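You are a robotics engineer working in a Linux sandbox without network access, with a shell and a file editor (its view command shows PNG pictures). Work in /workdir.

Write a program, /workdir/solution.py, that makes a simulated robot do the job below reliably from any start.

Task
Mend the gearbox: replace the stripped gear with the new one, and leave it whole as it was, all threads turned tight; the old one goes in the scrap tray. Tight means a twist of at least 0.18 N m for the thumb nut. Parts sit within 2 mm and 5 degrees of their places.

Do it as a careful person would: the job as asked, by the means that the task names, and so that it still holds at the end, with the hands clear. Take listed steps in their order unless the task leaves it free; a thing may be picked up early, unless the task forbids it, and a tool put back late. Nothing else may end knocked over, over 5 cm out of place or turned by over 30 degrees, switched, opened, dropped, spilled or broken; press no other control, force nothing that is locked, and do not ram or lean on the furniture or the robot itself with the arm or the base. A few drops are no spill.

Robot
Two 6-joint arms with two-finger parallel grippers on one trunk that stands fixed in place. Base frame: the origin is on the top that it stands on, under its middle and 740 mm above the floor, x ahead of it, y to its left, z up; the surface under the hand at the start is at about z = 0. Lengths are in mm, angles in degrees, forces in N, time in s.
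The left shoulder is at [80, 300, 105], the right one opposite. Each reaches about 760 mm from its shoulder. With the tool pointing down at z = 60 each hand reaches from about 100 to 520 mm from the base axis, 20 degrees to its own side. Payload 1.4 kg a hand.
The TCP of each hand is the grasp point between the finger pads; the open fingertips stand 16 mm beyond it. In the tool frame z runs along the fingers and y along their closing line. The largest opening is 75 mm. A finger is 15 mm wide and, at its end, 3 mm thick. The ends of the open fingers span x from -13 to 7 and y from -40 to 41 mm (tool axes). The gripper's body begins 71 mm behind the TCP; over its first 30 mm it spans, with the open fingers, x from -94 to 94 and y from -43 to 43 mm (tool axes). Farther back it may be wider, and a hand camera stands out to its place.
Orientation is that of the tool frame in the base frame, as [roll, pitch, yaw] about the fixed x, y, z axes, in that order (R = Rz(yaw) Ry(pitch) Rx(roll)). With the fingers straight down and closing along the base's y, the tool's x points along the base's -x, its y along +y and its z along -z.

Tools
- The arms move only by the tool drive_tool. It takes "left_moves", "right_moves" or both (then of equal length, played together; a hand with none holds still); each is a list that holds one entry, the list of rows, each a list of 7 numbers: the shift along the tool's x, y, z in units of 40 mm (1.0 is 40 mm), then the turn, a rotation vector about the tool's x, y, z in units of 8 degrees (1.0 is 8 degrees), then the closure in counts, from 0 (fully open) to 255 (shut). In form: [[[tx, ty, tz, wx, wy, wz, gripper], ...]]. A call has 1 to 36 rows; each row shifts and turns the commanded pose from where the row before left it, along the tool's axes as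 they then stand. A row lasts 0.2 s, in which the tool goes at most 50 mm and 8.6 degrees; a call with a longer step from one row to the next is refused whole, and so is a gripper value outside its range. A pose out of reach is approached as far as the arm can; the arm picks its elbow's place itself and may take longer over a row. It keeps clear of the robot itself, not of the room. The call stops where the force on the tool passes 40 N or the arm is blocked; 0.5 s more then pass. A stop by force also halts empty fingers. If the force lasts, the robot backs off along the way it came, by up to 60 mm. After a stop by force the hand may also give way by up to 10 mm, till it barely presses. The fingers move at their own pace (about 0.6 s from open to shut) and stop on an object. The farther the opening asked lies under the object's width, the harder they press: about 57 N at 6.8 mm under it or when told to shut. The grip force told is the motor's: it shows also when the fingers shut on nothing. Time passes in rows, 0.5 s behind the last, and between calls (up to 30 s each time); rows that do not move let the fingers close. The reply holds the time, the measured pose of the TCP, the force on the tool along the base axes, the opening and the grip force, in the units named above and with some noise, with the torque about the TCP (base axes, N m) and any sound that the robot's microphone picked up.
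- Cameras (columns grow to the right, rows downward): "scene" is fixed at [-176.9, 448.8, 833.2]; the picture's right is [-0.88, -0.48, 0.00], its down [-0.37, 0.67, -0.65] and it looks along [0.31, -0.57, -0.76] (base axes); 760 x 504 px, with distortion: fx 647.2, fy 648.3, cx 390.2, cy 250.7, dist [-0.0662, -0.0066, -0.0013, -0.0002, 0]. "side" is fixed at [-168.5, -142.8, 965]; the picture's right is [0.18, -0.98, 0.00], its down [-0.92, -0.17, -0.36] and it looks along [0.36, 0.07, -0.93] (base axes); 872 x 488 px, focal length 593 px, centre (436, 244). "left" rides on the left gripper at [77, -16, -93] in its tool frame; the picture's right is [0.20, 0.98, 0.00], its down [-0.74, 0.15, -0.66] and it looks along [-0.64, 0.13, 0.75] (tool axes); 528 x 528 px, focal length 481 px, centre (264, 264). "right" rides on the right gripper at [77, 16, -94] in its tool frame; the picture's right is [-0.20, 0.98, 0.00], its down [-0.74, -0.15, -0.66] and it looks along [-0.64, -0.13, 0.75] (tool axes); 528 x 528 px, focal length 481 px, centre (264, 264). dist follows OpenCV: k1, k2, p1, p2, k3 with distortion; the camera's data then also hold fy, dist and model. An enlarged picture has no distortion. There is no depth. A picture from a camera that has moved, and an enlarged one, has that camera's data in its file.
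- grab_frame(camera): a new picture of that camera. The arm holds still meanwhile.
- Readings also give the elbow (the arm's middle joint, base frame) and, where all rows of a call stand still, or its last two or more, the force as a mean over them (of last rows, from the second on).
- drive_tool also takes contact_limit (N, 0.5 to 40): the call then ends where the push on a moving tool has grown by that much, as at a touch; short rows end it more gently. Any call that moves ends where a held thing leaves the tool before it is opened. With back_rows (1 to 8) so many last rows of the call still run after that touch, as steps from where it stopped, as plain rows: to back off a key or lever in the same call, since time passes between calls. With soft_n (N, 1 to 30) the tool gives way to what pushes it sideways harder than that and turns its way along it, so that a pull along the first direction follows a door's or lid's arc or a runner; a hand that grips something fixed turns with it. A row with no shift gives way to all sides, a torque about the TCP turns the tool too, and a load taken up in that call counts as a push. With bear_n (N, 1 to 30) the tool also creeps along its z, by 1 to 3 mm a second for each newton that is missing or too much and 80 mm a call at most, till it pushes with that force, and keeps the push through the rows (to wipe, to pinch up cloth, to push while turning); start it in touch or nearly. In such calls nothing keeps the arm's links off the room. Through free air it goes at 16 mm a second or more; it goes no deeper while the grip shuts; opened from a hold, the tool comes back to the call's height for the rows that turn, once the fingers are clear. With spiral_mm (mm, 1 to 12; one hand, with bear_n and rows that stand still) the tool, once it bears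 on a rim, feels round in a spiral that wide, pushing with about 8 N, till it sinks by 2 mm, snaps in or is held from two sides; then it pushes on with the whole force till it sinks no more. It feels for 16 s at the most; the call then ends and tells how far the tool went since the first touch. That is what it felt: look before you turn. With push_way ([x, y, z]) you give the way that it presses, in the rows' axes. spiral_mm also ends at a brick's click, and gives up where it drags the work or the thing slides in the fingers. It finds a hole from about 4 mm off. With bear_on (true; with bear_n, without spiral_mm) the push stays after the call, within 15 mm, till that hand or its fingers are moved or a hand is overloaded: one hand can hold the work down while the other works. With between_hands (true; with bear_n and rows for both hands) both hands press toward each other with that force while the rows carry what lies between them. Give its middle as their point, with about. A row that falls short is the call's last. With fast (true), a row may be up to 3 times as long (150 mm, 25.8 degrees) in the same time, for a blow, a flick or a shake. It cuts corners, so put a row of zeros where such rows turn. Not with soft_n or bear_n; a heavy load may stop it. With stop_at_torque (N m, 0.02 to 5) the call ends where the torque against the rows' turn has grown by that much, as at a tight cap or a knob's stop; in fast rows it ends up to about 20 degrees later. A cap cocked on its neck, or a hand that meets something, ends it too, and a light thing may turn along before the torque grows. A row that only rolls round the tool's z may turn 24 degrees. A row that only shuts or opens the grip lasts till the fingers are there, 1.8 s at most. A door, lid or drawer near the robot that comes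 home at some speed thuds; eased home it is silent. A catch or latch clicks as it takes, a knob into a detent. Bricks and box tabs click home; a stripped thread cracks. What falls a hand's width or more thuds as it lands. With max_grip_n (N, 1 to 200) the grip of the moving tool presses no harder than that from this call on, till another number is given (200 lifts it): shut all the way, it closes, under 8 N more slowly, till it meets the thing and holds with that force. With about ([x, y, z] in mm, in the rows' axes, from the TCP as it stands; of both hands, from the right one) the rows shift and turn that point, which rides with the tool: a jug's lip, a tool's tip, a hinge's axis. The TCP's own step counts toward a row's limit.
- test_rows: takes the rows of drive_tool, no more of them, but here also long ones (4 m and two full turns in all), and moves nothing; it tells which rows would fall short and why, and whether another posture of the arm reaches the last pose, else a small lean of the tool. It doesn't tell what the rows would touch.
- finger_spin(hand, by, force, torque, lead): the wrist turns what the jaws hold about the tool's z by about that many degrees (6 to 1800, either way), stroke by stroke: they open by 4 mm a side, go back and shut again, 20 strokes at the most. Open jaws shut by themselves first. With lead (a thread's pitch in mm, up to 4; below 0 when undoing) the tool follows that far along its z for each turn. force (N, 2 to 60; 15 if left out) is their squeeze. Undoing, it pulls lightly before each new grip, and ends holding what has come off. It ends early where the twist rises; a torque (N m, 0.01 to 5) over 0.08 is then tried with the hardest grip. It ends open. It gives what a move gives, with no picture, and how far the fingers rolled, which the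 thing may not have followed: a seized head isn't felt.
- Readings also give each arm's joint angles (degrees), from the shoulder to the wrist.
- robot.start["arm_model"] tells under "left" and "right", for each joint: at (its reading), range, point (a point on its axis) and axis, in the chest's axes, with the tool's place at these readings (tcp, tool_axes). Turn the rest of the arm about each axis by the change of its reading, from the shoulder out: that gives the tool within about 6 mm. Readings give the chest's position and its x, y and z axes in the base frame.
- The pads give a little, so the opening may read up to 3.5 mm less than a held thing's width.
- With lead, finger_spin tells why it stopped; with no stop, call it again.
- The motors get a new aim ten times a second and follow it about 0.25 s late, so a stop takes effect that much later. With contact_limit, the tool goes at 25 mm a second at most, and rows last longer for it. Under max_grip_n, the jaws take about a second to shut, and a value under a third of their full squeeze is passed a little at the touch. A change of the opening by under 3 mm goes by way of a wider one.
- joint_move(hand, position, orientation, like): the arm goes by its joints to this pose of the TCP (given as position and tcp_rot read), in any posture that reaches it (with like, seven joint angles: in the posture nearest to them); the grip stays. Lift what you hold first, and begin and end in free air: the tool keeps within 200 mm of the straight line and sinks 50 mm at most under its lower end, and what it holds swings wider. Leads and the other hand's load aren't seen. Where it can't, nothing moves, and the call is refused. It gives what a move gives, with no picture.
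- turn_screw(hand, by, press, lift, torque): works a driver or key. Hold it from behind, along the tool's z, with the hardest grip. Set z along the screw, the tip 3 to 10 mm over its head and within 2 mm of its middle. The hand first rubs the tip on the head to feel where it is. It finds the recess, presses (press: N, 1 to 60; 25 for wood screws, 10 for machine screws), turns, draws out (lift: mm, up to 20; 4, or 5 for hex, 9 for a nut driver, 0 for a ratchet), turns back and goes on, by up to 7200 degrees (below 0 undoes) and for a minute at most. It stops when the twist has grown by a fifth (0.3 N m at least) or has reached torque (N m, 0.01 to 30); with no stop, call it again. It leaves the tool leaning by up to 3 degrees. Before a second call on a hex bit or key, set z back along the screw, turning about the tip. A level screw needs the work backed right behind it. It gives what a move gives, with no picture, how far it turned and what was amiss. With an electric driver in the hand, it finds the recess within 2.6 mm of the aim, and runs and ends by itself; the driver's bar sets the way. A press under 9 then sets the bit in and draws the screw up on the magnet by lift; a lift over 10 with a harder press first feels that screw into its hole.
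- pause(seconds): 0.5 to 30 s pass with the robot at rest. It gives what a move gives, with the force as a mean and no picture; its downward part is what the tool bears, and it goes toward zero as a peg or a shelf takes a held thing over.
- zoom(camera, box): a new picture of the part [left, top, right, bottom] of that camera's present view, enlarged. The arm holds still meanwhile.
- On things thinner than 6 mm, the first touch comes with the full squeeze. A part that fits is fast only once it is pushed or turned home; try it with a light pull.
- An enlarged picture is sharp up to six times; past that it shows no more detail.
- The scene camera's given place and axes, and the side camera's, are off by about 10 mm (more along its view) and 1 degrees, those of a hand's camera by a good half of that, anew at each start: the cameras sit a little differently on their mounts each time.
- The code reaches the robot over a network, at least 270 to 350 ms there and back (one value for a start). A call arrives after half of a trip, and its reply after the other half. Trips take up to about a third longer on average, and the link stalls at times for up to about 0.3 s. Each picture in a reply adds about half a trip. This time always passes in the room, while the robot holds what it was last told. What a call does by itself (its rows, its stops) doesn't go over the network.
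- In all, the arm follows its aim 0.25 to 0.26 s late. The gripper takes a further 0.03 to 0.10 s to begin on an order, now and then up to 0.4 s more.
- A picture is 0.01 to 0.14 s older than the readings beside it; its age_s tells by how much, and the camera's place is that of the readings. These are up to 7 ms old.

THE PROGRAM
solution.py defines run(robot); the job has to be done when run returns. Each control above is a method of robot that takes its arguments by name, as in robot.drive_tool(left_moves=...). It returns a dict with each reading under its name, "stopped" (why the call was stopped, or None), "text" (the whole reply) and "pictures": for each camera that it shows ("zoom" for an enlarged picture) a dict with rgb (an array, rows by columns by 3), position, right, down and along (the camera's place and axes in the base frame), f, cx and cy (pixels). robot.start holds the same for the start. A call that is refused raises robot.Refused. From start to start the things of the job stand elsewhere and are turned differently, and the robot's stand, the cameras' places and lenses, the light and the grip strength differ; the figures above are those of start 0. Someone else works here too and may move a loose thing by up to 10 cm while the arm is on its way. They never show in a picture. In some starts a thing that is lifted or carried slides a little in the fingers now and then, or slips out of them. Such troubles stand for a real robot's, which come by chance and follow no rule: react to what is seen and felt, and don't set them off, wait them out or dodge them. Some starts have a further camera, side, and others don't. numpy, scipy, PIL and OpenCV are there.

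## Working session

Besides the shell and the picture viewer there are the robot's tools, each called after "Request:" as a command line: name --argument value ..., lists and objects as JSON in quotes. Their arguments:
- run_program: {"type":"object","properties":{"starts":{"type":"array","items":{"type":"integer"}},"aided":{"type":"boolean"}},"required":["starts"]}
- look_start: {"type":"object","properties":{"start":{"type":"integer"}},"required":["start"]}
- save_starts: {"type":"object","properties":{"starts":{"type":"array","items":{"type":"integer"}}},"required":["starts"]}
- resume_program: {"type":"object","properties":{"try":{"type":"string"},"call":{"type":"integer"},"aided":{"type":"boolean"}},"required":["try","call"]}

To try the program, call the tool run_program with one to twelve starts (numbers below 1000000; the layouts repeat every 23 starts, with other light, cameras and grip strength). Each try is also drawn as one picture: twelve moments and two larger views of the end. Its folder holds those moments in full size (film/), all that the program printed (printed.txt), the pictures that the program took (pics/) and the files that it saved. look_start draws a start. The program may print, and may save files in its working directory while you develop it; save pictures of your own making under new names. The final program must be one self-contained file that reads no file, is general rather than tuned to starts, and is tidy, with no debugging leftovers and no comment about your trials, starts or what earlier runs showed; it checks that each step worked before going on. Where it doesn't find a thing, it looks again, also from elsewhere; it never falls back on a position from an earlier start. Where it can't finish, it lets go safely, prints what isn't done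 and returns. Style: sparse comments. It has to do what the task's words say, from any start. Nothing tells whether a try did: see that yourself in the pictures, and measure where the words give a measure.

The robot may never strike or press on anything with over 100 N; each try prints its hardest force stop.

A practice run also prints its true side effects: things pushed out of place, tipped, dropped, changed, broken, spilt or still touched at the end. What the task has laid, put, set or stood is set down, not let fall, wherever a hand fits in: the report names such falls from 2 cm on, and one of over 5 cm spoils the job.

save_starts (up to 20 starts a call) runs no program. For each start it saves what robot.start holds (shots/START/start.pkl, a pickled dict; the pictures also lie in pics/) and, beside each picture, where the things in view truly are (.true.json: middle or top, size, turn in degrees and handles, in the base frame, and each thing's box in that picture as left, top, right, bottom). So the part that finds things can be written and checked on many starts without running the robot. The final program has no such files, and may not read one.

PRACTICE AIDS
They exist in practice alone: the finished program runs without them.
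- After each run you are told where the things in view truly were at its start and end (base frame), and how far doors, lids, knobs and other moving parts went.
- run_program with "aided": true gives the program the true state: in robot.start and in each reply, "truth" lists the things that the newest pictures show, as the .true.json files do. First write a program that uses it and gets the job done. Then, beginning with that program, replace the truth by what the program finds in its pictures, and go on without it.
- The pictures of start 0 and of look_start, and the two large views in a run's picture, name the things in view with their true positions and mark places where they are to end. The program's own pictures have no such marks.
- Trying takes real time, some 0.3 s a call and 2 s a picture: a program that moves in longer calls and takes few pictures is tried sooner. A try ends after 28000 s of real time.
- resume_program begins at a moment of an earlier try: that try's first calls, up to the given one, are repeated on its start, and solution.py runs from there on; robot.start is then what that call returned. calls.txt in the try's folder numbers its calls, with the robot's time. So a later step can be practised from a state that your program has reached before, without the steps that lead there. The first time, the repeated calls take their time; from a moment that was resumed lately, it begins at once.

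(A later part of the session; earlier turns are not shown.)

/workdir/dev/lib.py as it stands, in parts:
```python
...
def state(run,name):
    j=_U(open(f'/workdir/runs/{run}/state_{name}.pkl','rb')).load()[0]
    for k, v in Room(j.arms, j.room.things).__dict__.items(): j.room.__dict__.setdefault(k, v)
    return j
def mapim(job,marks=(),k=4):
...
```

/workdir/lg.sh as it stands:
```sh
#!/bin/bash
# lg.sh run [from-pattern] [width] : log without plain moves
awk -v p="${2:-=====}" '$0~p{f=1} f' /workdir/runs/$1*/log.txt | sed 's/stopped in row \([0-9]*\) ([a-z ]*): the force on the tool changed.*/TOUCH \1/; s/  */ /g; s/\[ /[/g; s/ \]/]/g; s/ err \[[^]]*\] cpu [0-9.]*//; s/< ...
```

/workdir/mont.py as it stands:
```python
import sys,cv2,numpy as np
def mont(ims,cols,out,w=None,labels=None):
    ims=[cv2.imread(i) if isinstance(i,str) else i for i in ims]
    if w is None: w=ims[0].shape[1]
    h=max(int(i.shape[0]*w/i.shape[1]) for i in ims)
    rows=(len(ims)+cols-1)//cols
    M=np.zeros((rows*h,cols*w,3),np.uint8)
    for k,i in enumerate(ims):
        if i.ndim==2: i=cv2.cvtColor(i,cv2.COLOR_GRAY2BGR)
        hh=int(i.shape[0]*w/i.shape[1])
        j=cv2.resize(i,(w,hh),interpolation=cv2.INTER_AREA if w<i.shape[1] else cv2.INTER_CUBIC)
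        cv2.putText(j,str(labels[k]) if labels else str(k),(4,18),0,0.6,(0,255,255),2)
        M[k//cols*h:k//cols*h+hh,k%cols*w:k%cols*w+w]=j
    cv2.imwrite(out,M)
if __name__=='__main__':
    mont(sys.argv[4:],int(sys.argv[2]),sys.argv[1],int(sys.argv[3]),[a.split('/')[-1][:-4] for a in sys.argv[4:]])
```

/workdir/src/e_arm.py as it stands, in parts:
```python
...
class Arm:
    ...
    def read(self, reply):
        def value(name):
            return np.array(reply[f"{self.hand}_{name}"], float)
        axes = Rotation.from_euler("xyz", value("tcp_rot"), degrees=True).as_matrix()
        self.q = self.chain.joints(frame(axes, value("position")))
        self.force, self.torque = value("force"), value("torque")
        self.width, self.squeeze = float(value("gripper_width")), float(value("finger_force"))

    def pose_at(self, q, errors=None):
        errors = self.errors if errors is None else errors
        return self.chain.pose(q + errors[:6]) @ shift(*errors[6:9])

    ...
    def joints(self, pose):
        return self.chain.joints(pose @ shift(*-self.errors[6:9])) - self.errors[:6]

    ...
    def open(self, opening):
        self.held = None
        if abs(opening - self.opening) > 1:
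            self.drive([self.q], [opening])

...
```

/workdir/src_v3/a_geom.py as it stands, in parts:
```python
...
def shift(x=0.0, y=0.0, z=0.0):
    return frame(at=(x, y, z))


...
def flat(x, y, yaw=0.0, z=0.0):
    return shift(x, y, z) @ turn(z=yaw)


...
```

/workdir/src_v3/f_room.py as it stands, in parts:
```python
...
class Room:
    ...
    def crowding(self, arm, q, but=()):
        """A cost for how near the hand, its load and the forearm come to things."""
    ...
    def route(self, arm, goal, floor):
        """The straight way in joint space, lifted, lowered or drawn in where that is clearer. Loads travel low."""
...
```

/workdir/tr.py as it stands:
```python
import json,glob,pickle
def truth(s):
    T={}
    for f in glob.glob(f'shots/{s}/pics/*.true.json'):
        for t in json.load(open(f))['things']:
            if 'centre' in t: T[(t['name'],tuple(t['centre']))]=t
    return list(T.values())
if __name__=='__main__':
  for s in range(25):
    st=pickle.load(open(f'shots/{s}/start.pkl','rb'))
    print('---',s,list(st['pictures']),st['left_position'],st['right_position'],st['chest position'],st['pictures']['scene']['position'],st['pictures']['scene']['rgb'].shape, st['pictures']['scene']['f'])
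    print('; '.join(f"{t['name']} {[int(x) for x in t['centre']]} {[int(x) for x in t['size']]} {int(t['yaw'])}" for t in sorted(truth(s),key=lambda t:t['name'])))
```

```bash
cd /workdir && ./lg.sh 027_start12 "^.16[0-9] " 260 | grep -v "ranked" | head -62
```

```text
[160 249] look r gearbox [149.8 -21.3 0.1 -0. 0.1 -121.] 0.84
[161 251] r settle<lift_off 3 p [147.4 -26. 88.6] F [0.3 0.1 0.] Tz -0.01 w 31.5 0.0
[162 252] r settle<lift_off 1 p [148.8 -26.6 86.6] F [-0.8 -1.8 -0.1] Tz 0.01 w 31.5 0.0
[162 252] settled [0.4 -0.3 0.9 0.1 0.1 -0.1]
[163 252] look r gearbox [149.5 -21.2 0.4 -0.1 0.1 -121.2] 0.83
[164 254] r settle<lift_off 1 p [147.8 -26.5 74.6] F [0.8 0.2 0.9] Tz 0.0 w 31.5 0.1
[164 254] settled [-0.3 0.1 -0.6 0.2 -0.2 -0.1]
[165 255] r shut<lift_off<scrap_old_gear<attempt 2 p [147.6 -26.9 74.3] F [-0.9 -0.6 0.3] Tz -0.03 w 16.4 43.2
[166 258] r feel<draw_up<lift_off 11 contact_limit=9.0 p [148.2 -26.2 126.1] F [0.1 -0.9 0.] Tz 0.02 w 16.4 42.9
[167 258] grip stripped gear [1.5 -0.2 -26.6 0.3 -0.1 99.6]
[167 258] spots (1.3, 80.0, 80.0) (3.3, 270.0, 10.0) (4.9, 30.0, -80.0)
[168 258] route z 142 132 122 85 72 worst 0.0 cpu 0.1
[170 262] r travel<approach<go 6 p [79.3 73.3 74.8] F [0.4 -1.4 0.] Tz 0.01 w 16.4 43.2
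[171 263] r set_down<lay_aside<fetch 2 p [79.4 72.3 51.9] F [0. -1.6 0.4] Tz -0.01 w 16.4 42.8
[172 266] r feel<set_down<lay_aside 11 contact_limit=4.0 p [80.3 73.5 31.9] F [0.5 0.3 0.1] Tz 0.05 w 16.4 43.0 TOUCH 9
[173 267] r open<set_down<lay_aside<fetch 1 p [80.5 74.4 31.9] F [-0.8 -1.7 -0.2] Tz 0.0 w 34.4 0.2
[174 268] r rise<set_down<lay_aside 3 p [80.6 73.3 65.3] F [0.6 -0.2 0.6] Tz -0.01 w 34.4 0.1
[175 268] look r stripped gear [80.7 79.8 1.8 0.3 -0.3 -160.] 0.81
[176 270] l open<pick_up<fetch<put_in_tray 1 p [217.5 430.1 177.2] F [0. 0. 0.1] Tz -0.01 w 38.1 0.1
[177 270] route z 68 100 107 113 119 126 132 138 144 149 155 160 165 170 175 179 183 187 191 194 197 174 176 worst 0.0 cpu 0.2
[179 277] r travel<approach<park 22 p [217.9 -430.2 177.8] F [0.9 -0.1 0.9] Tz 0.01 w 34.4 0.0
[180 277] route z 170 163 156 149 142 136 129 122 115 108 101 95 88 82 75 69 63 worst 0.0 cpu 0.2
[182 285] l travel<approach<go 30 p [73.9 82.6 63.1] F [0. -0.4 -0.4] Tz 0.05 w 38.1 0.1
[183 285] not there stripped gear [93.3 94.7 -13.7 -2.1 3.7 -170.1] 0.25
[183 285] look l stripped gear [105.8 106.2 -1.5 2.8 2.7 -163.7] 0.79
[183 285] TROUBLE Moved the stripped gear was not where it had been pick_up<fetch<put_in_tray<scrap_old_gear<attempt
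[184 285] route z 88 88 88 87 87 87 87 86 86 86 85 85 85 84 59 worst 0.0 cpu 0.2
[186 293] l travel<approach<go 27 p [115. 107.8 57.6] F [-1.2 0.7 -0.8] Tz -0.01 w 38.1 0.2
[187 293] look l stripped gear [118.3 106.6 2.6 1.3 3.6 -163.7] 0.79
[187 293] TROUBLE Moved the stripped gear was not where it had been pick_up<fetch<put_in_tray<scrap_old_gear<attempt
[188 293] route z 84 84 84 85 85 86 86 87 87 87 88 88 64 worst 0.0 cpu 0.1
[190 301] l travel<approach<go 24 p [112.1 107.3 63.5] F [0.6 0.8 0.1] Tz 0.01 w 38.1 0.0
[191 301] look l stripped gear [107. 104.4 0.6 2.2 2.9 -163.9] 0.8
[192 303] l settle<pick_up 2 p [106.3 105.2 41.6] F [0.2 -0.5 0.3] Tz 0.01 w 38.1 0.1
[193 304] l settle<pick_up 1 p [104.2 105.3 40.5] F [0.4 1.2 -0.5] Tz -0.02 w 38.1 0.1
[193 304] settled [-0.2 -0.4 1.1 0.1 0. 0.2]
[194 304] look l stripped gear [107.1 105.5 0.3 2.4 2.9 -163.9] 0.79
[195 306] l settle<pick_up 2 p [108.4 106.3 25.5] F [-0.6 0.2 1.4] Tz 0.01 w 38.1 0.4
[195 306] settled [0.9 -0.3 0.8 0.4 0.1 -0.]
[196 307] l shut<pick_up<fetch<put_in_tray 2 p [109.5 107.5 27.6] F [-0.8 1.4 3.8] Tz -0.01 w 24.9 0.0 stopped in row 1 (left hand): the force on the tool passed its limit at 40 N (the readings are from after the stop); the commanded
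[196 307] TROUBLE Bumped the left arm was stopped: stopped in row 1 (left hand): the force on the tool passed its limit at 40 N (the readings are from after the stop); the commanded pose is now the measured one drive<shut<pick_up<fetch<put_in_tray<scrap_old_ge
[197 308] l rise<back_off<attempt 3 p [109.9 107.4 58.6] F [-0.9 0.1 -0.8] Tz -0.01 w 16.8 40.9
[198 310] l open<pick_up<fetch<put_in_tray 1 p [109.6 106.6 59.2] F [0.7 -0.8 -0.1] Tz 0.02 w 37.8 0.1
[199 310] route z 85 86 61 worst 0.0 cpu 0.1
[201 313] l travel<approach<go 5 p [102.3 101.3 62.2] F [0.5 -0.2 -0.3] Tz -0.01 w 37.8 0.1
[202 313] look l stripped gear [115.9 106.9 -1.3 2.4 2.9 -170.7] 0.82
[203 315] l settle<pick_up 2 p [115.4 105.4 39.3] F [-0.4 0.5 0.] Tz 0.01 w 37.8 0.1
[203 315] settled [1. 0.9 0.4 -0.1 0.1 -0.5]
[204 315] look l stripped gear [118. 107.7 -0.6 2.3 3. -170.7] 0.78
[205 316] l settle<pick_up 2 p [119.8 110. 25.9] F [-0.9 -2.2 3.4] Tz -0.01 w 37.8 0.0
[206 318] l settle<pick_up 1 p [119.4 109.1 25.3] F [-0.9 -0.6 6.9] Tz -0.01 w 37.5 0.0
[207 318] l settle<pick_up 1 p [118.7 109.1 25.3] F [-1.1 0.8 7.6] Tz -0.02 w 37.5 0.0
[207 318] settled [0.8 -0.5 0.1 0. 0.3 0.]
[208 320] l shut<pick_up<fetch<put_in_tray 2 p [119.6 109.4 25.9] F [0.2 -1.2 6.] Tz 0.0 w 16.3 44.5
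[209 321] l pick_up<fetch<put_in_tray 2 p [115.3 104.6 45.6] F [-0.2 0. -1.] Tz -0.02 w 16.3 44.0
[210 321] grip stripped gear [0.6 0.3 -27.1 -3.1 -0.8 -33.6]
[211 321] route z 75 80 84 88 93 97 76 worst 0.2 cpu 0.1
[213 326] l travel<approach<go 13 p [212.3 158.7 75.8] F [1. -1.3 0.4] Tz -0.04 w 16.3 43.1
[214 326] grip stripped gear [0.7 0.3 -27. -3.9 -0.8 -33.7]
[214 326] look l scrap tray [204.8 166.4 0. 0. 0. 90.9] 0.98
[215 326] route z 76 worst 0.2 cpu 0.0
[217 329] l travel<approach<go 1 p [205.6 165.7 75.5] F [1.3 -1.4 -0.4] Tz -0.01 w 16.3 43.8
```

```bash
cd /workdir && ./lg.sh 027_start19 "fit_nut call" 150 | grep -v "ranked\|route\|open<\|settle\|regrip<\|shut<" | sed 's/<attempt//; s/<fit_nut//' | head -90
```

```text
[242 360] ===== fit_nut call 242 real 362
[246 370] l travel<approach<go 26 p [59.8 93.8 58.2] F [0.5 0.9 1.1] Tz -0.01 w 51.7 0.1
[247 370] look l thumb nut [69.4 89.9 3.8 -0.6 0.5 -60.2] 0.81
[249 372] look l thumb nut [69.8 89.8 2.8 -0.9 1.3 -60.2] 0.76
[253 378] l pick_up<fetch 2 p [64.2 87.6 45.] F [0.8 -0.4 -1.] Tz 0.0 w 30.3 49.6
[254 378] grip thumb nut [0.6 0.4 -20.9 -2.5 -0.8 139.6]
[257 386] l travel<approach<go 27 p [173.9 158.2 126.1] F [-0.4 -0.4 0.2] Tz 0.0 w 29.9 50.3
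[258 386] grip thumb nut [-0.5 0.2 -20.2 0.7 0. 139.6]
[258 386] look l gearbox [169.6 164.6 0. 0. -0. -87.1] 0.86 sits [0.8 -1.5 107.4 0. 2.7 -142.9]
[262 393] grip thumb nut [-0.5 0.2 -20.2 0.6 0.2 139.6]
[262 393] look l gearbox [169.9 164.8 -0.1 -0.3 -0.2 -87.4] 0.84 sits [-0.5 0.2 95.3 -0. 0.5 -67.7]
[263 396] l feel<start_nut 7 contact_limit=3.0 p [175.8 162.4 109.7] F [2.4 -1.9 -0.4] Tz 0.07 w 29.9 50.2 TOUCH 5
[264 399] l turn_nut<start_nut 15 fast=False bear_n=3 p [173.8 158.7 108.] F [2.6 -1.5 8.5] Tz 0.05 w 29.9 49.4
[265 401] l feel<comes_off<start_nut 6 contact_limit=5.0 p [174. 159. 108.3] F [0.8 -2. 0.8] Tz 0.02 w 29.9 50.0 TOUCH 3
[266 402] l feel<comes_off<start_nut 6 contact_limit=7.0 p [173.6 158.5 108.2] F [0.9 0.4 -2.2] Tz -0.01 w 29.8 49.6 TOUCH 3
[268 405] l rise<start_nut 2 p [173.6 159.7 128.6] F [0.4 1.2 -0.2] Tz -0.01 w 48.1 0.1
[271 408] l travel<approach<go 4 p [173.7 159. 125.8] F [0.8 -0.4 0.5] Tz 0.0 w 48.1 0.1
[272 408] look l gearbox [169.9 164.6 -0.2 -0. 0. -87.2] 0.84
[273 411] l straddle_nut<tighten 10 p [171.6 160.6 126.7] F [-0.5 0.2 0.3] Tz 0.01 w 48.1 0.0
[274 411] look l gearbox [169.2 164.3 0.2 0.1 0.2 -87.3] 0.8
[275 415] l straddle_nut<tighten 10 p [174.5 159. 127.] F [-0.5 0.2 -0.7] Tz 0.01 w 48.1 0.1
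[276 415] look l gearbox [169.4 165.3 -0.1 0. -0. -87.] 0.84
[277 419] l straddle_nut<tighten 10 p [175.7 163.5 128.3] F [0.3 -0.1 -0.1] Tz -0.02 w 48.1 0.0
[278 419] look l gearbox [169.5 165.3 0.1 0.1 -0.3 -87.2] 0.84
[279 419] look l gearbox [169.5 165. 0.2 0.1 -0.2 -87.2] 0.84
[279 419] seat thumb nut [0.1 -0.1 89.3 -0.6 0.2 -0.] 0.84
[283 427] l turn_nut<tighten 8 fast=True stop_at_torque=0.16 p [171.8 157.9 107.8] F [0.8 -0.9 2.6] Tz 0.0 w 30.5 50.1
[289 438] l turn_nut<tighten 8 fast=True stop_at_torque=0.16 p [171.4 157.4 107.7] F [2.6 0.7 1.1] Tz 0.03 w 30.1 50.1
[296 448] l turn_nut<tighten 8 fast=True stop_at_torque=0.16 p [171.7 157.1 107.] F [-0.5 -0.2 1.] Tz 0.04 w 29.9 50.1
[299 452] look l gearbox [169. 164.4 0.3 0.1 -0.1 -87.3] 0.81
[299 452] seat thumb nut [0.2 -0.1 88. -0.5 0.4 -0.] 0.81
[302 459] l turn_nut<tighten 8 fast=True stop_at_torque=0.16 p [170.9 157.3 107.] F [0.6 1.7 0.6] Tz -0.01 w 30.1 51.1
[307 468] l turn_nut<tighten 8 fast=True stop_at_torque=0.16 p [171.2 158.2 106.6] F [-0.2 -1.8 6.3] Tz 0.01 w 29.8 50.2
[312 477] l turn_nut<tighten 8 fast=True stop_at_torque=0.16 p [170.5 157.4 105.9] F [2.6 1.7 -0.4] Tz 0.01 w 30.2 50.2
[315 481] look l gearbox [169.6 164.8 0.4 0.1 -0. -87.1] 0.81
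[315 481] seat thumb nut [0.2 -0. 86.8 -0.5 0.2 -0.] 0.81
[319 488] l turn_nut<tighten 8 fast=True stop_at_torque=0.16 p [171.8 157.3 106.4] F [-0.9 -1.8 -0.2] Tz 0.04 w 30.0 50.1
[325 499] l turn_nut<tighten 8 fast=True stop_at_torque=0.16 p [171.3 157.4 105.7] F [0. -1.3 0.2] Tz -0.01 w 30.1 49.6
[330 508] l turn_nut<tighten 8 fast=True stop_at_torque=0.16 p [171.1 157.5 104.9] F [0.2 -2.1 4.8] Tz 0.01 w 29.9 50.0
[333 512] look l gearbox [169.6 165. 0.4 0.1 -0.1 -87.1] 0.8
[333 512] seat thumb nut [0.2 -0.1 85.5 -0.6 0.2 -0.] 0.8
[336 518] l turn_nut<tighten 8 fast=True stop_at_torque=0.16 p [171.6 157.7 104.5] F [-1.6 -1.1 -0.2] Tz 0.04 w 30.0 50.3
[341 528] l turn_nut<tighten 8 fast=True stop_at_torque=0.16 p [171.2 157.1 104.4] F [-0.7 0.2 0.3] Tz 0.05 w 30.0 49.7
[346 539] l turn_nut<tighten 20 fast=False stop_at_torque=0.16 p [171.5 156.7 103.4] F [-1. 0.5 -0.3] Tz 0.06 w 30.0 49.8
[349 543] look l gearbox [169.6 164.7 0.1 0.1 -0. -87.1] 0.79
[349 543] seat thumb nut [0.2 0. 84.2 -0.6 0.1 -0.] 0.79
[352 552] l turn_nut<tighten 20 fast=False stop_at_torque=0.16 p [171.7 157.4 103.1] F [0. -1.5 6.1] Tz 0.05 w 29.8 50.7
[357 564] l turn_nut<tighten 20 fast=False stop_at_torque=0.16 p [172.7 157.1 102.7] F [0.3 1.8 1.] Tz -0.05 w 30.0 50.5 stopped in ro
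[360 567] look l gearbox [169.6 164.1 0.2 0. -0. -87.3] 0.79
[360 567] seat thumb nut [0.2 0. 83.5 -0.5 0.2 -0.] 0.79
[363 572] l turn_nut<twist_felt<draw_tight 1 fast=False p [175.7 161.9 103.8] F [1.5 -0.1 1.6] Tz 0.28 w 30.7 50.2
[364 574] r twist_felt<draw_tight<tighten 0 seconds=0.5 p [215.5 -430.9 175.5] F [-0.1 -0.2 0.3] Tz -0.03 w 75.0 0.1
[365 575] r twist_felt<draw_tight<tighten 0 seconds=0.5 p [215.5 -430.9 175.5] F [-0.2 0.3 -0.3] Tz 0.0 w 75.0 0.1
[365 575] TWIST 0.16
[366 576] l turn_nut<twist_felt<draw_tight 1 fast=False p [175.7 161.5 103.6] F [-2.8 1.6 -0.1] Tz 0.36 w 30.7 50.7
[367 578] r twist_felt<draw_tight<tighten 0 seconds=0.5 p [215.5 -430.9 175.5] F [-0.2 0.7 -0.8] Tz 0.0 w 75.0 0.1
[368 579] r twist_felt<draw_tight<tighten 0 seconds=0.5 p [215.5 -430.9 175.5] F [-0.2 0.1 0.5] Tz 0.03 w 75.0 0.0
[368 579] TWIST 0.227
[369 580] l turn_nut<twist_felt<draw_tight 1 fast=False p [175.7 161.6 103.4] F [-2.3 -1.2 -0.2] Tz 0.32 w 30.7 50.4
[370 581] r twist_felt<draw_tight<tighten 0 seconds=0.5 p [215.5 -430.9 175.5] F [-0.2 0.1 0.2] Tz 0.01 w 75.0 0.0
[371 583] r twist_felt<draw_tight<tighten 0 seconds=0.5 p [215.5 -430.9 175.5] F [-0.3 -0.1 0.2] Tz 0.01 w 75.0 0.0
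[371 583] TWIST 0.23
[372 584] l turn_nut<twist_felt<draw_tight 1 fast=False p [175.9 161.2 103.3] F [-2.6 -0.6 -0.4] Tz 0.39 w 30.7 50.4
[373 585] r twist_felt<draw_tight<tighten 0 seconds=0.5 p [215.5 -430.9 175.5] F [-0.5 1. 0.8] Tz 0.01 w 75.0 0.1
[374 586] r twist_felt<draw_tight<tighten 0 seconds=0.5 p [215.5 -430.9 175.5] F [-0.3 0.3 0.] Tz -0.03 w 75.0 0.1
[374 586] TWIST 0.27
[375 587] l turn_nut<twist_felt<draw_tight 1 fast=False p [175.5 160.8 103.1] F [-1.5 3.1 -0.4] Tz 0.47 w 30.6 49.7
[376 589] r twist_felt<draw_tight<tighten 0 seconds=0.5 p [215.5 -430.9 175.5] F [0.2 -0.4 -0.3] Tz 0.02 w 75.0 0.0
[377 590] r twist_felt<draw_tight<tighten 0 seconds=0.5 p [215.5 -430.9 175.5] F [-0.4 0. 0.4] Tz 0.02 w 75.0 0.1
[377 590] TWIST 0.36
[379 592] l rise<tighten 2 p [175.5 160.7 125.4] F [0.1 -0.2 -0.8] Tz 0.01 w 47.8 0.2
[379 592] ===== check_box call 379 real 672
[383 598] l travel<approach<go 12 p [158.5 171.6 143.3] F [0.9 -0.5 0.7] Tz 0.01 w 74.9 0.1
[384 598] look l gearbox [169.8 163.4 0.6 -0.1 0.3 -87.5] 0.86
[384 598] seat thumb nut [-0.1 -0. 83.5 0.3 0.2 -0.] 0.86
[385 598] look l gearbox [169.6 163.8 0.4 0. 0.1 -87.5] 0.87
[385 598] seat cover [0.4 0. 68.1 0.3 0.2 0.2] 0.87
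[385 598] ===== clear_hands call 385 real 678
[388 604] l travel<approach<park 13 p [220. 431.2 175.2] F [1.2 0.1 0.3] Tz -0.01 w 74.9 0.0
[388 604] ===== end call 388 real 680
```

```bash
cd /workdir && for s in 20 12; do echo == $s; grep "look . gearbox\|=====" runs/027_start$s/log.txt | sed 's/  */ /g; s/\[ /[/g; s/ err.*//; s/look . gearbox//' | awk '/=====/{printf "\n%s ",$4;next}{printf "%s:%s,%s,%s ",$1,$3,$4,$8}' | tr -d '[]'; echo; done; echo; ./lg.sh 027_start16 "^.22[1-9] " 230 | head -14; echo; ./lg.sh 027_start7 "^.26[5-9] " 200 | head -24
```

```text
== 20

survey 10:177.1,-17.2,-137.8 
remove_nut 31:178.2,8.6,-136.5 33:177.,7.8,-135.5 35:177.6,6.7,-136.4 37:178.2,5.4,-136.4 38:177.8,5.4,-136.4 54:177.5,6.,-136.4 71:177.8,6.1,-136.4 87:177.1,6.,-136.3 103:176.6,6.5,-136.3 
remove_cover 135:176.7,5.5,-136.3 137:176.2,5.6,-136.3 
scrap_old_gear 166:176.3,6.,-136.2 169:176.1,6.2,-136.3 
fit_new_gear 255:175.6,5.6,-135.8 256:175.8,5.6,-135.8 259:176.2,5.1,-136. 262:176.1,5.1,-136. 264:175.5,5.,-136. 267:175.8,5.1,-136. 270:175.6,5.6,-136. 
fit_cover 289:175.5,6.4,-135.8 293:175.4,6.7,-135.9 296:175.8,6.3,-135.9 298:175.6,6.4,-135.9 301:175.7,6.4,-135.8 
fit_nut 316:176.6,6.2,-135.9 320:176.7,6.1,-135.9 323:176.2,6.,-135.7 334:176.,5.,-135.8 336:177.3,3.,-136.1 338:175.8,3.2,-135.9 340:177.,2.8,-135.7 341:176.8,3.,-135.6 357:176.3,3.,-135.9 373:176.,3.6,-136.1 390:175.5,3.5,-136.1 404:174.5,4.4,-137.3 414:174.1,5.1,-137.7 
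check_box 441:172.3,7.3,-141.4 442:172.3,7.1,-141.3 
clear_hands 
end 
== 12

survey 10:150.8,-25.,-121.5 
remove_nut 27:149.9,-22.4,-120.6 29:150.2,-21.9,-120.8 31:150.6,-22.2,-121.1 33:150.4,-22.4,-121.1 34:150.3,-22.2,-121. 51:149.6,-22.1,-121.1 69:149.6,-22.,-121. 84:149.7,-21.7,-121. 98:149.7,-21.9,-121. 
remove_cover 128:149.7,-21.2,-120.9 130:149.6,-21.4,-121. 
scrap_old_gear 160:149.8,-21.3,-121. 163:149.5,-21.2,-121.2 
fit_new_gear 248:149.6,-21.7,-121. 249:149.8,-21.4,-121. 253:149.6,-21.4,-121.1 255:149.8,-21.3,-121. 257:149.4,-21.4,-121.1 260:149.7,-21.5,-121.2 263:149.6,-21.3,-121. 
fit_cover 279:148.8,-21.,-121.1 283:149.6,-21.1,-121.2 287:149.8,-21.,-121.2 291:149.8,-20.8,-121.2 294:149.8,-20.6,-121.2 297:149.5,-20.6,-121.1 300:149.6,-20.7,-121.2 303:150.2,-20.9,-121.2 
fit_nut 318:150.2,-20.6,-121.1 320:150.1,-20.5,-121.1 324:149.8,-20.8,-121.1 336:151.,-21.7,-121.4 338:150.7,-22.2,-121.4 340:149.7,-22.4,-121.3 342:150.8,-22.7,-121.2 343:150.8,-22.7,-121.1 358:150.5,-22.9,-121.2 373:149.6,-22.,-121.4 388:149.5,-22.3,-121.9 402:149.2,-22.1,-121.7 412:149.3,-22.1,-121.9 
check_box 441:146.9,-18.8,-127. 442:146.9,-19.,-126.9 
clear_hands 
end 

[221 330] l pick_up<fetch<fit 2 p [50.6 -109.7 50.4] F [0.1 0.7 -0.5] Tz 0.0 w 16.8 37.8
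[222 330] grip new gear [1. 0.3 -26.4 -0.1 -0.6 -53.4]
[222 330] ranked l 11 [0.2 0.2 0.3 0.3] [66. 9. 93. 76. 89. 51.] cpu 0.1
[223 330] route z 85 71 81 91 101 109 117 125 131 worst 0.3 cpu 0.5
[225 333] l travel<approach<go 18 p [68.1 -120.5 82.8] F [-0.3 2.4 0.] Tz -0.02 w 16.8 38.2 left hand out of reach, approached as far as the arm can: row 2 (row 2: the arm would meet the other arm; short by 5.0 mm and 2.0 
[225 333] TROUBLE Bumped the left arm was stopped: out of reach drive<follow<travel<approach<go<go_to_box
[225 333] ranked l 11 [0.2 0.2 0.3 0.3] [66. 9. 93. 76. 89. 51.] cpu 0.0
[226 333] route z 89 72 80 87 92 97 126 129 131 worst 0.1 cpu 0.5
[228 338] l travel<approach<go 16 p [146.4 15.3 135.1] F [0.7 -0.9 0.4] Tz 0.02 w 16.8 37.5
[229 338] grip new gear [0.8 0.2 -26.1 -0.4 -0.2 -53.6]
[229 338] look l gearbox [148.5 18.3 -0.1 0. -0. -91.2] 0.92 sits [-1.1 -2.6 107.4 -0.4 -0.3 22.]
[229 338] mesh 0.10455716057349962
[230 338] grip new gear [0.8 0.2 -26.2 -0.3 -0.2 -53.6]
[230 338] look l gearbox [148.6 18.2 -0.1 -0. -0. -91.2] 0.92 sits [-1.1 -2.5 107.4 -0.3 -0.3 22.]

[266 406] r travel<approach<go 13 p [263.3 -442.2 56.2] F [-0.8 -0.1 -1.5] Tz 0.01 w 46.2 0.0
[267 406] look r cover [250.6 -438.7 -0.6 0.6 0.9 -90.3] 0.88
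[268 408] r settle<pick_up 2 p [263.4 -444.8 37.1] F [0.3 0.7 -1.] Tz -0.04 w 46.2 0.1
[269 409] r settle<pick_up 1 p [262. -444. 35.9] F [0.4 -1. -1.] Tz 0.01 w 46.2 0.0
[269 409] settled [-0.1 -0.2 0.4 -0.1 -0. -0.]
[270 409] look r cover [250.6 -438.7 -0.7 0.5 0.9 -90.3] 0.88
[271 411] r settle<pick_up 2 p [258.3 -444. 21.6] F [0.1 -0.1 0.5] Tz -0.02 w 46.2 0.0
[271 411] settled [0.6 0.2 -0.4 0.1 0.2 0.1]
[272 413] r shut<pick_up<fetch<fit 2 p [257.9 -443.5 21.6] F [-0.3 0.6 0.8] Tz -0.03 w 24.6 57.9
[273 414] r pick_up<fetch<fit 2 p [263.2 -445.1 41.7] F [-0.3 -0.5 -0.8] Tz 0.03 w 25.6 0.1
[273 414] TROUBLE Slipped the cover slipped out of the fingers drive<follow<pick_up<fetch<fit
[274 416] r rise<back_off<attempt 2 p [263.5 -445.2 50.7] F [-0.4 0.4 1.] Tz 0.0 w 18.1 0.0 stopped in row 2 (right hand): the held thing left the tool; the commanded pose is now the measured one
[274 416] TROUBLE Bumped the right arm was stopped: stopped in row 2 (right hand): the held thing left the tool; the commanded pose is now the measured one drive<follow<rise<back_off<attempt
[275 417] r rise<back_off<attempt 1 p [263.2 -444.9 59.7] F [-0.1 -0.2 -1.1] Tz -0.01 w 18.1 0.0
[276 418] r open<gaze<find<trace 1 p [263.3 -445. 59.9] F [-0.3 0.1 0.6] Tz 0.02 w 74.9 0.0
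[276 418] ranked r 519 [0.5 0.5 0.6 0.6] [-41. -6. 106. 79. 86. 74.] cpu 0.3
[277 418] route z 69 79 88 98 109 119 129 139 149 worst 0.0 cpu 0.1
[279 424] r travel<approach<go 16 p [273.6 -413.1 147.5] F [0.2 0.5 -0.3] Tz 0.04 w 74.9 0.1
[280 424] look r cover [255.4 -441.7 0.2 -0.2 0.6 -90.7] 0.88
[281 426] r open<pick_up<fetch<fit 1 p [274.5 -412.6 148.2] F [-0.1 0.1 0.] Tz -0.01 w 45.8 0.1
[281 426] ranked r 172 [0.7 1.5 2. 2.3] [-32. 6. 114. 58. 91. -17.] cpu 0.3
[282 426] route z 136 123 110 96 83 70 57 worst 0.0 cpu 0.1
[284 430] r travel<approach<go 13 p [267.9 -450.3 57.9] F [-0.4 -0.1 1.4] Tz -0.02 w 45.8 0.1
[285 430] look r cover [255.5 -440. -1. 0.5 0.7 -90.3] 0.91
```

```bash
cd /workdir && grep "travel\|leant" runs/027_start15/log.txt | sed 's/  */ /g; s/\[ /[/g; s/travel<approach<//' | cut -c1-120; python3 - <<'E'
exec(open('dev/lib.py').read())
j=state('027_start15','end')
a=mapim(j,[(flat(405,98,-84),(105,10,1))])
f=sorted(glob.glob('runs/027_start15/film/*'));print(f)
b=cv2.imread('runs/027_start15/pics/000_scene.png');b=cv2.resize(b,(640,424))
g=[f for f in sorted(glob.glob('runs/027_start12/pics/*left.png'))];print(g)
c=cv2.resize(cv2.imread(g[6]),(824,824))
cv2.imwrite('/tmp/a.png',np.hstack([np.vstack([a,b]),c]))
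E
```

```text
[9 13] l go 16 p [123.7 194.3 178.2] F [-0.2 0.4 -0.9] Tz 0.0 w 74.9 0.0
[13 19] l go 8 p [243.7 211.6 174.9] F [-0.8 0.1 -0.4] Tz 0.01 w 74.9 0.0
[17 23] l go 6 p [250.9 370.5 178.5] F [-0.4 -0.1 0.5] Tz 0.02 w 74.9 0.1
[21 27] l go 6 p [149.4 485.2 175.1] F [0.4 0.4 -0.1] Tz 0.0 w 74.9 0.0
[26 35] l go 21 p [130.6 123.8 128.2] F [-0.5 -0.5 0.5] Tz -0.02 w 48.2 0.1
[115 191] l go 6 p [128.9 9.8 67.5] F [-0.1 1.7 -0.1] Tz 0.0 w 30.2 45.7
[124 203] l go 5 p [127. 123.4 124.1] F [0.6 -1. 0.7] Tz -0.03 w 40.1 0.2
[136 222] l go 21 p [360.6 508.9 72.3] F [-2.1 -1. -0.2] Tz 0.0 w 24.9 57.3
[147 239] l go 21 p [222.7 404.5 176. ] F [0.4 1.2 1.3] Tz 0.0 w 74.9 0.0
[152 250] l go 33 p [126.6 124.9 126.1] F [-0.1 0.3 0.9] Tz -0.02 w 31.7 0.0
[164 268] l go 18 p [211. 380.3 79.8] F [-0.2 0.4 0.4] Tz -0.02 w 17.0 43.4
[175 280] l park 4 p [215.3 431.7 176.4] F [1. 0.4 0.8] Tz -0.02 w 33.9 0.0
[178 285] r go 13 p [116.9 -164.5 140.3] F [-0.1 0.6 0.7] Tz 0.02 w 74.7 0.2
[183 292] r park 13 p [214. -428.6 175.8] F [-0.5 0. -0.8] Tz -0.03 w 74.7 0.1
[186 299] l go 24 p [151.2 -112.8 60.4] F [-0.9 1.4 0.4] Tz 0.01 w 37.7 0.0
[197 312] l go 11 p [127.1 124.3 134. ] F [0.4 -0.9 1. ] Tz -0.01 w 16.9 42.1
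[224 353] l go 19 p [366.5 506. 60.6] F [-1.2 -1.1 -1. ] Tz -0.01 w 45.7 0.1
[235 370] l go 22 p [129.2 122.7 130.9] F [0.3 -0.8 -0.1] Tz 0.01 w 24.9 57.3
[262 408] l go 5 p [126.8 2.4 57.2] F [-0.8 2.1 0.1] Tz -0.02 w 51.9 0.0
[274 421] l go 7 p [127.9 122.7 127.7] F [-0.7 0.6 -0.4] Tz 0.0 w 30.7 57.5
[287 442] l go 4 p [128.4 125.5 128.4] F [-0.1 -0.6 0.3] Tz -0.02 w 47.7 0.1
[389 620] l go 4 p [119.9 141.3 146.1] F [0.2 0.3 -0.1] Tz 0.01 w 74.8 0.0
[394 626] l park 15 p [218.9 429.1 173.3] F [-0.2 -1. 0. ] Tz 0.0 w 74.8 0.0
['runs/027_start15/film/00_0s.png', 'runs/027_start15/film/01_30s.png', 'runs/027_start15/film/02_55s.png', 'runs/027_start15/film/03_90s.png', 'runs/027_start15/film/04_116s.png', 'runs/027_start15/film/05_164s.png', 'runs/027_start15/film/06_206s.png', 'runs/027_start15/film/07_276s.png', 'runs/027_start15/film/08_341s.png', 'runs/027_start15/film/09_476s.png', 'runs/027_start15/film/10_559s.png', 'runs/027_start15/film/11_627s.png']
['runs/027_start12/pics/000_left.png', 'runs/027_start12/pics/002_left.png', 'runs/027_start12/pics/182_left.png', 'runs/027_start12/pics/216_left.png', 'runs/027_start12/pics/221_left.png', 'runs/027_start12/pics/225_left.png', 'runs/027_start12/pics/228_left.png', 'runs/027_start12/pics/237_left.png', 'runs/027_start12/pics/239_left.png', 'runs/027_start12/pics/245_left.png', 'runs/027_start12/pics/250_left.png', 'runs/027_start12/pics/254_left.png', 'runs/027_start12/pics/259_left.png']
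```

View /tmp/a.png

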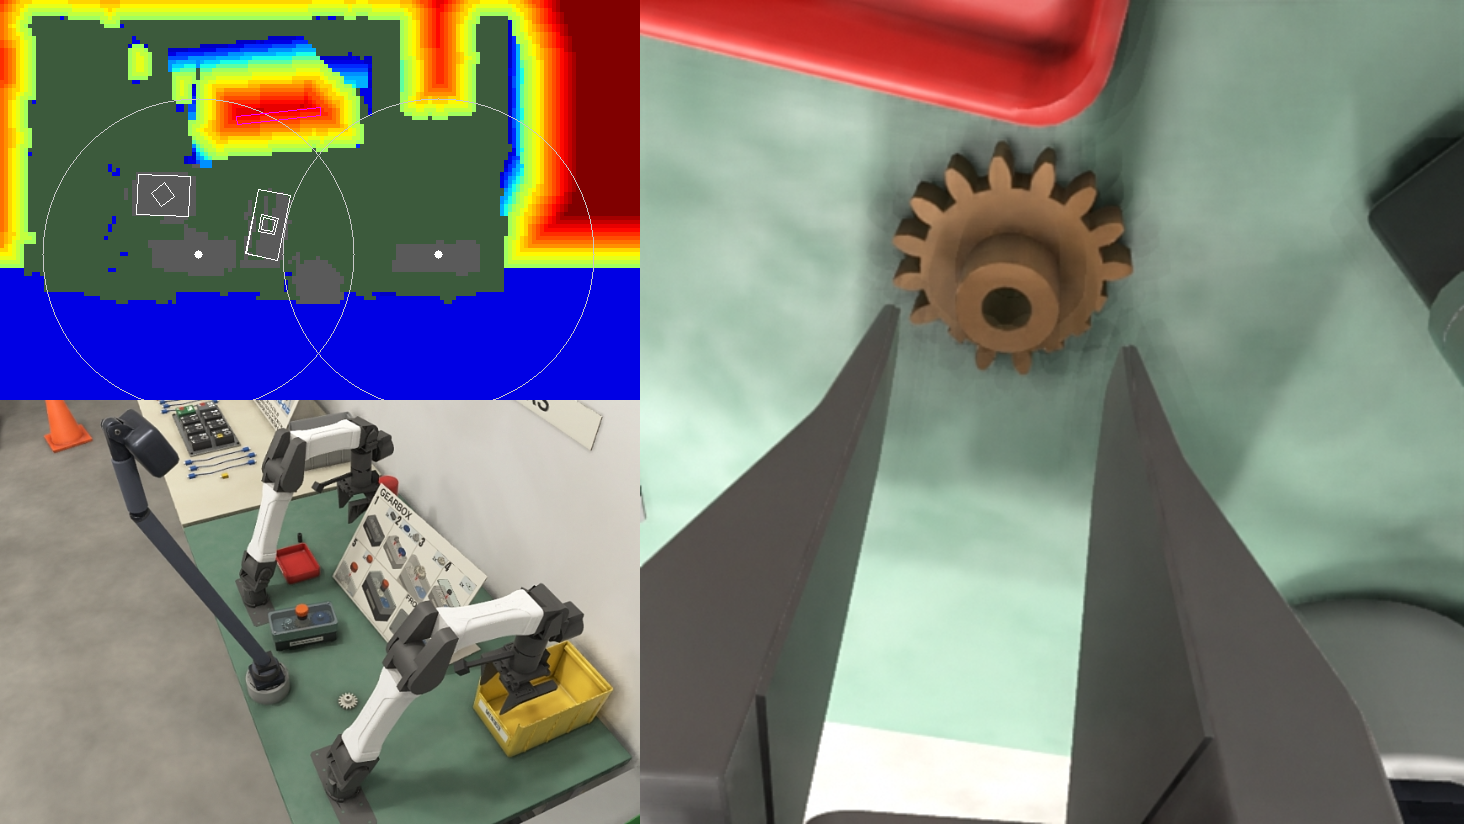

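```bash
cd /workdir && python3 - <<'E'
exec(open('dev/lib.py').read())
for r in ('026','027'):
    fs=sorted(glob.glob(f'runs/{r}_start15/pics/*scene.png'))
    a=cv2.imread(fs[0],0)[215:255,425:490].astype(np.float32)
    for f in fs: print(f,np.round(cv2.phaseCorrelate(a,cv2.imread(f,0)[215:255,425:490].astype(np.float32))[0],1))
fs=sorted(glob.glob('runs/027_start15/film/*.png'));print(cv2.imread(fs[0]).shape)
a=cv2.imread(fs[0],0)[215:255,425:490].astype(np.float32)
for f in fs: print(f,np.round(cv2.phaseCorrelate(a,cv2.imread(f,0)[215:255,425:490].astype(np.float32))[0],1))
E
head -30 runs/027_start15/log.txt | sed 's/  */ /g' | cut -c1-150
```

```text
runs/026_start15/pics/000_scene.png [0. 0.]
runs/026_start15/pics/006_scene.png [ 0. -0.]
runs/026_start15/pics/130_scene.png [ 0.1 -0. ]
runs/026_start15/pics/164_scene.png [0. 0.]
runs/027_start15/pics/000_scene.png [0. 0.]
runs/027_start15/pics/006_scene.png [ 0. -0.]
runs/027_start15/pics/172_scene.png [ 0. -0.]
runs/027_start15/pics/204_scene.png [0. 0.]
(400, 640, 3)
runs/027_start15/film/00_0s.png [0. 0.]
runs/027_start15/film/01_30s.png [ 1.9 -1. ]
runs/027_start15/film/02_55s.png [ 2.2 -0.9]
runs/027_start15/film/03_90s.png [-2.5 -4.5]
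runs/027_start15/film/04_116s.png [-0.1 -3. ]
runs/027_start15/film/05_164s.png [-0.4 -2.9]
runs/027_start15/film/06_206s.png [-0.2 -3.3]
runs/027_start15/film/07_276s.png [-14.6   1.4]
runs/027_start15/film/08_341s.png [-1.4 -0.3]
runs/027_start15/film/09_476s.png [25.4  0.3]
runs/027_start15/film/10_559s.png [25.5  0.3]
runs/027_start15/film/11_627s.png [-1.4 -0.4]
[0 0] ===== survey call 0 real 0
[1 2] l survey<attempt<run 8 p [215.9 431.5 176.1] F [-0.9 -0.6 -1.3] Tz 0.01 w 74.9 0.1
[2 2] mount left [-6. 3.3 5.2 -0.2 -0.3 0.8] 0.91
[3 6] r survey<attempt<run 10 p [ 216.2 -430. 176.6] F [ 0. 0.5 -0.5] Tz -0.03 w 74.7 0.1
[4 6] mount right [-2.6 0.2 3.1 -0.1 0.4 0.2] 0.9
[6 6] hints gearbox [145. 127.] [161. 101.] [145. 127.] [161. 100.] [359. -26.] [359. -26.]
[6 6] ranked l 92 [1. 1.2 1.3 1.4] [ 52. -42. 119. 81. 79. -26.] cpu 0.2
[7 6] route z 203 205 206 207 207 208 207 206 180 178 worst 0.1 cpu 0.1
[9 13] l travel<approach<go 16 p [123.7 194.3 178.2] F [-0.2 0.4 -0.9] Tz 0.0 w 74.9 0.0
[10 13] look l gearbox [137.3 123.2 0.4 0. 0.1 -8.5] 0.82 err [ 1.6 -0.4 0.2 -0.6 2.7 -3. 0.2 -0.2 0.4] cpu 1.5
[10 13] ranked l 1 [0.2] [ 25. -15. 105. 78. 90. -0.] cpu 0.1
[11 13] route z 181 183 182 180 176 worst 0.0 cpu 0.0
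[13 19] l travel<approach<go 8 p [243.7 211.6 174.9] F [-0.8 0.1 -0.4] Tz 0.01 w 74.9 0.0
[14 19] ranked l 1 [0.4] [-20. -15. 105. 78. 90. 0.] cpu 0.1
[15 19] route z 175 175 176 201 201 176 worst 0.2 cpu 0.1
[17 23] l travel<approach<go 6 p [250.9 370.5 178.5] F [-0.4 -0.1 0.5] Tz 0.02 w 74.9 0.1
[18 23] ranked l 1 [0.2] [-65. -15. 105. 78. 90. 0.] cpu 0.1
[19 23] route z 178 177 177 177 176 176 worst 0.0 cpu 0.0
[21 27] l travel<approach<go 6 p [149.4 485.2 175.1] F [ 0.4 0.4 -0.1] Tz 0.0 w 74.9 0.0
[22 27] ===== remove_nut call 22 real 25
[23 28] l open<straddle_nut<unscrew<remove_nut 1 p [149.4 485.3 175. ] F [-0.4 1.1 -0.4] Tz -0.03 w 48.2 0.1
[23 28] ranked l 45 [0.2 0.2 0.2 0.2] [ 71. -9. 112. 77. 87. -25.] cpu 0.2
[24 28] route z 172 169 166 163 160 182 179 176 173 170 167 164 160 157 154 151 126 worst 0.8 cpu 0.7
[26 35] l travel<approach<go 21 p [130.6 123.8 128.2] F [-0.5 -0.5 0.5] Tz -0.02 w 48.2 0.1
[27 35] look l gearbox [132.4 123.1 0.8 0.2 0.5 -11.2] 0.83 err [ 1.3 0.2 -0.4 0.3 1.9 -5.4 0.3 -0.2 2.2] cpu 0.6
[28 39] l straddle_nut<unscrew<remove_nut 10 p [131.6 118.3 130.3] F [ 1.4 -0.7 0.8] Tz -0.01 w 48.2 0.1
[29 39] look l gearbox [133.2 124. 0.1 -0. 0. -10.9] 0.8 err [ 1.2 0.3 -0.4 0.2 1.8 -5.3 0.7 -0.5 1.9] cpu 0.6
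[30 44] l straddle_nut<unscrew<remove_nut 10 p [127.9 123.3 129.7] F [ 1. -0.4 -0.6] Tz -0.01 w 48.2 0.0
[31 44] look l gearbox [132.6 123.9 0.6 0.1 0.3 -11.2] 0.83 err [ 1.2 0.4 -0.4 0.3 1.9 -5.3 0.9 -0.4 2.1] cpu 0.6
[32 48] l straddle_nut<unscrew<remove_nut 10 p [129.8 127.4 128.9] F [ 0.2 1.4 -1.3] Tz 0.02 w 48.2 0.1
```

```bash
cd /workdir && python3 - <<'E'
exec(open('dev/lib.py').read())
fs=sorted(glob.glob('runs/027_start15/film/*.png'))[6:]
ims=[cv2.imread(f) for f in fs]
d=[ims[0]]+[np.clip(cv2.absdiff(a,b).astype(int)*3,0,255).astype(np.uint8) for a,b in zip(ims,ims[1:])]
cv2.imwrite('/tmp/a.png',cv2.resize(np.vstack([np.hstack(d[:3]),np.hstack(d[3:])]),None,fx=.8,fy=.8))
E
grep "^.\(18[3-6]\|19[4-7]\|22[0-4]\|23[2-5]\|39[1-4]\|13[3-6]\) " runs/027_start15/log.txt | grep "route\|ranked\|spots" | cut -c1-200
```

```text
[133 214] spots (1.9, 360.0, 510.0) (2.1, 350.0, 450.0) (2.2, 360.0, 530.0)
[133 214] ranked l 22 [2.  2.3 2.3 2.6] [-33.  29.  80.  70.  88. -26.] cpu 0.0
[134 214] route z 118 143 142 166 189 187 210 207 204 200 197 193 189 185 156 126 97 67 worst 0.6 cpu 1.3
[183 292] ranked l 336 [0.2 0.2 0.2 0.2] [ 81.  44.  58.  78.  88. -43.] cpu 0.4
[184 292] route z 175 175 174 172 194 191 188 184 180 175 195 190 184 178 172 166 160 153 147 115 108 101 69 61 worst 0.0 cpu 0.9
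[194 307] ranked l 12 [0.2 0.2 0.3 0.3] [ 74. -10. 112.  78.  88. -27.] cpu 0.1
[195 307] route z 68 85 74 86 95 102 131 133 131 worst 0.1 cpu 0.4
[221 346] ranked l 136 [0.1 0.3 0.3 0.7] [-32.  31.  80.  68.  88. -25.] cpu 0.2
[222 346] route z 120 119 117 115 138 160 182 179 200 197 192 188 184 179 149 145 115 84 79 54 worst 0.0 cpu 1.2
[232 362] ranked l 1 [0.2] [ 71. -10. 112.  77.  87. -23.] cpu 0.1
[233 362] route z 71 71 77 102 133 139 145 150 156 161 141 146 151 130 135 139 142 146 123 126 128 worst 0.3 cpu 1.6
[391 620] ranked l 1 [0.2] [-40. -15. 105.  78.  90.  -0.] cpu 0.1
[392 620] route z 147 149 152 155 157 160 163 165 167 170 172 174 worst 0.0 cpu 0.1
```

View /tmp/a.png

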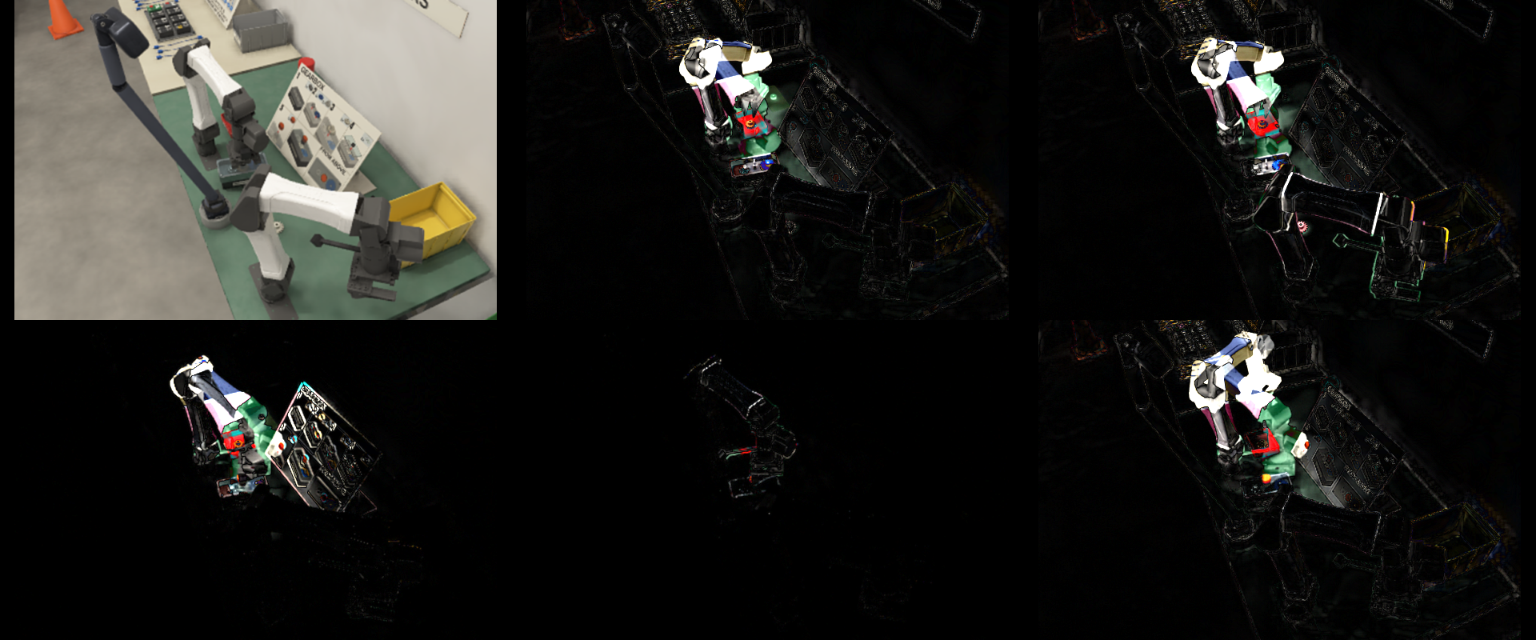

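```bash
cd /workdir && python3 - <<'E'
exec(open('dev/lib.py').read())
t=json.load(open('shots/15/pics/000_scene.true.json'))
print([x for x in (t if isinstance(t,list) else t.get('things',t)) if 'leaf' in str(x)])
j=state('027_start15','fit_cover');a=j.arms[0];r=j.room
goal=a.pose_at(np.array([-32,31,80,68,88,-25.]))
w=r.route(a,goal,68)
print([tuple(a.pose_at(q)[:3,3].round().astype(int).tolist()) for q in w])
a.q=a.joints(shift(z=-13)@goal);a.held=j.cover;a.grip=inv(a.pose)@shift(z=22)@j.cover.pose;a.opening=18
w2=r.route(a,a.pose_at(np.array([71,-10,112,77,87,-23.])),68)
print([(*a.pose_at(q)[:3,3].round().astype(int).tolist(),round(r.crowding(a,q),1)) for q in w2])
im=mapim(j,[(a.pose_at(q)@a.grip,(82,40,1)) for q in w2[::2]],k=7)
s=cv2.imread('runs/027_start15/pics/000_side.png')
cv2.imwrite('/tmp/a.png',np.vstack([im[:520,:872],s]))
E
```

```text
[{'name': 'leaflet', 'centre': [405.0, 98.0, 133.0], 'size': [420.0, 193.0, 265.0], 'yaw': -84.0, 'tilt': 0, 'foot_top_z': [0.0, 265.0], 'box': [394, 98, 579, 316]}]
[(147, 151, 119), (172, 152, 118), (197, 156, 117), (221, 164, 115), (219, 192, 138), (239, 204, 160), (229, 229, 183), (245, 243, 179), (259, 258, 176), (271, 275, 197), (281, 293, 193), (289, 312, 189), (296, 332, 185), (330, 359, 180), (360, 392, 151), (359, 417, 146), (356, 443, 141), (350, 468, 111), (367, 510, 81), (367, 510, 56)]
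[(342, 493, 68, np.float64(0.0)), (324, 453, 74, np.float64(0.0)), (302, 417, 80, np.float64(0.0)), (275, 404, 105, np.float64(0.1)), (248, 374, 136, np.float64(0.0)), (246, 357, 142, np.float64(0.0)), (243, 340, 147, np.float64(0.0)), (238, 324, 153, np.float64(0.0)), (231, 309, 158, np.float64(0.0)), (223, 295, 164, np.float64(0.0)), (213, 282, 169, np.float64(0.0)), (202, 270, 174, np.float64(0.0)), (189, 260, 178, np.float64(0.1)), (203, 240, 183, np.float64(0.0)), (188, 231, 162, np.float64(0.1)), (196, 208, 141, np.float64(0.1)), (200, 183, 144, np.float64(0.0)), (199, 155, 148, np.float64(0.0)), (192, 126, 125, np.float64(0.0)), (164, 123, 128, np.float64(0.0)), (136, 124, 129, np.float64(0.0))]
```

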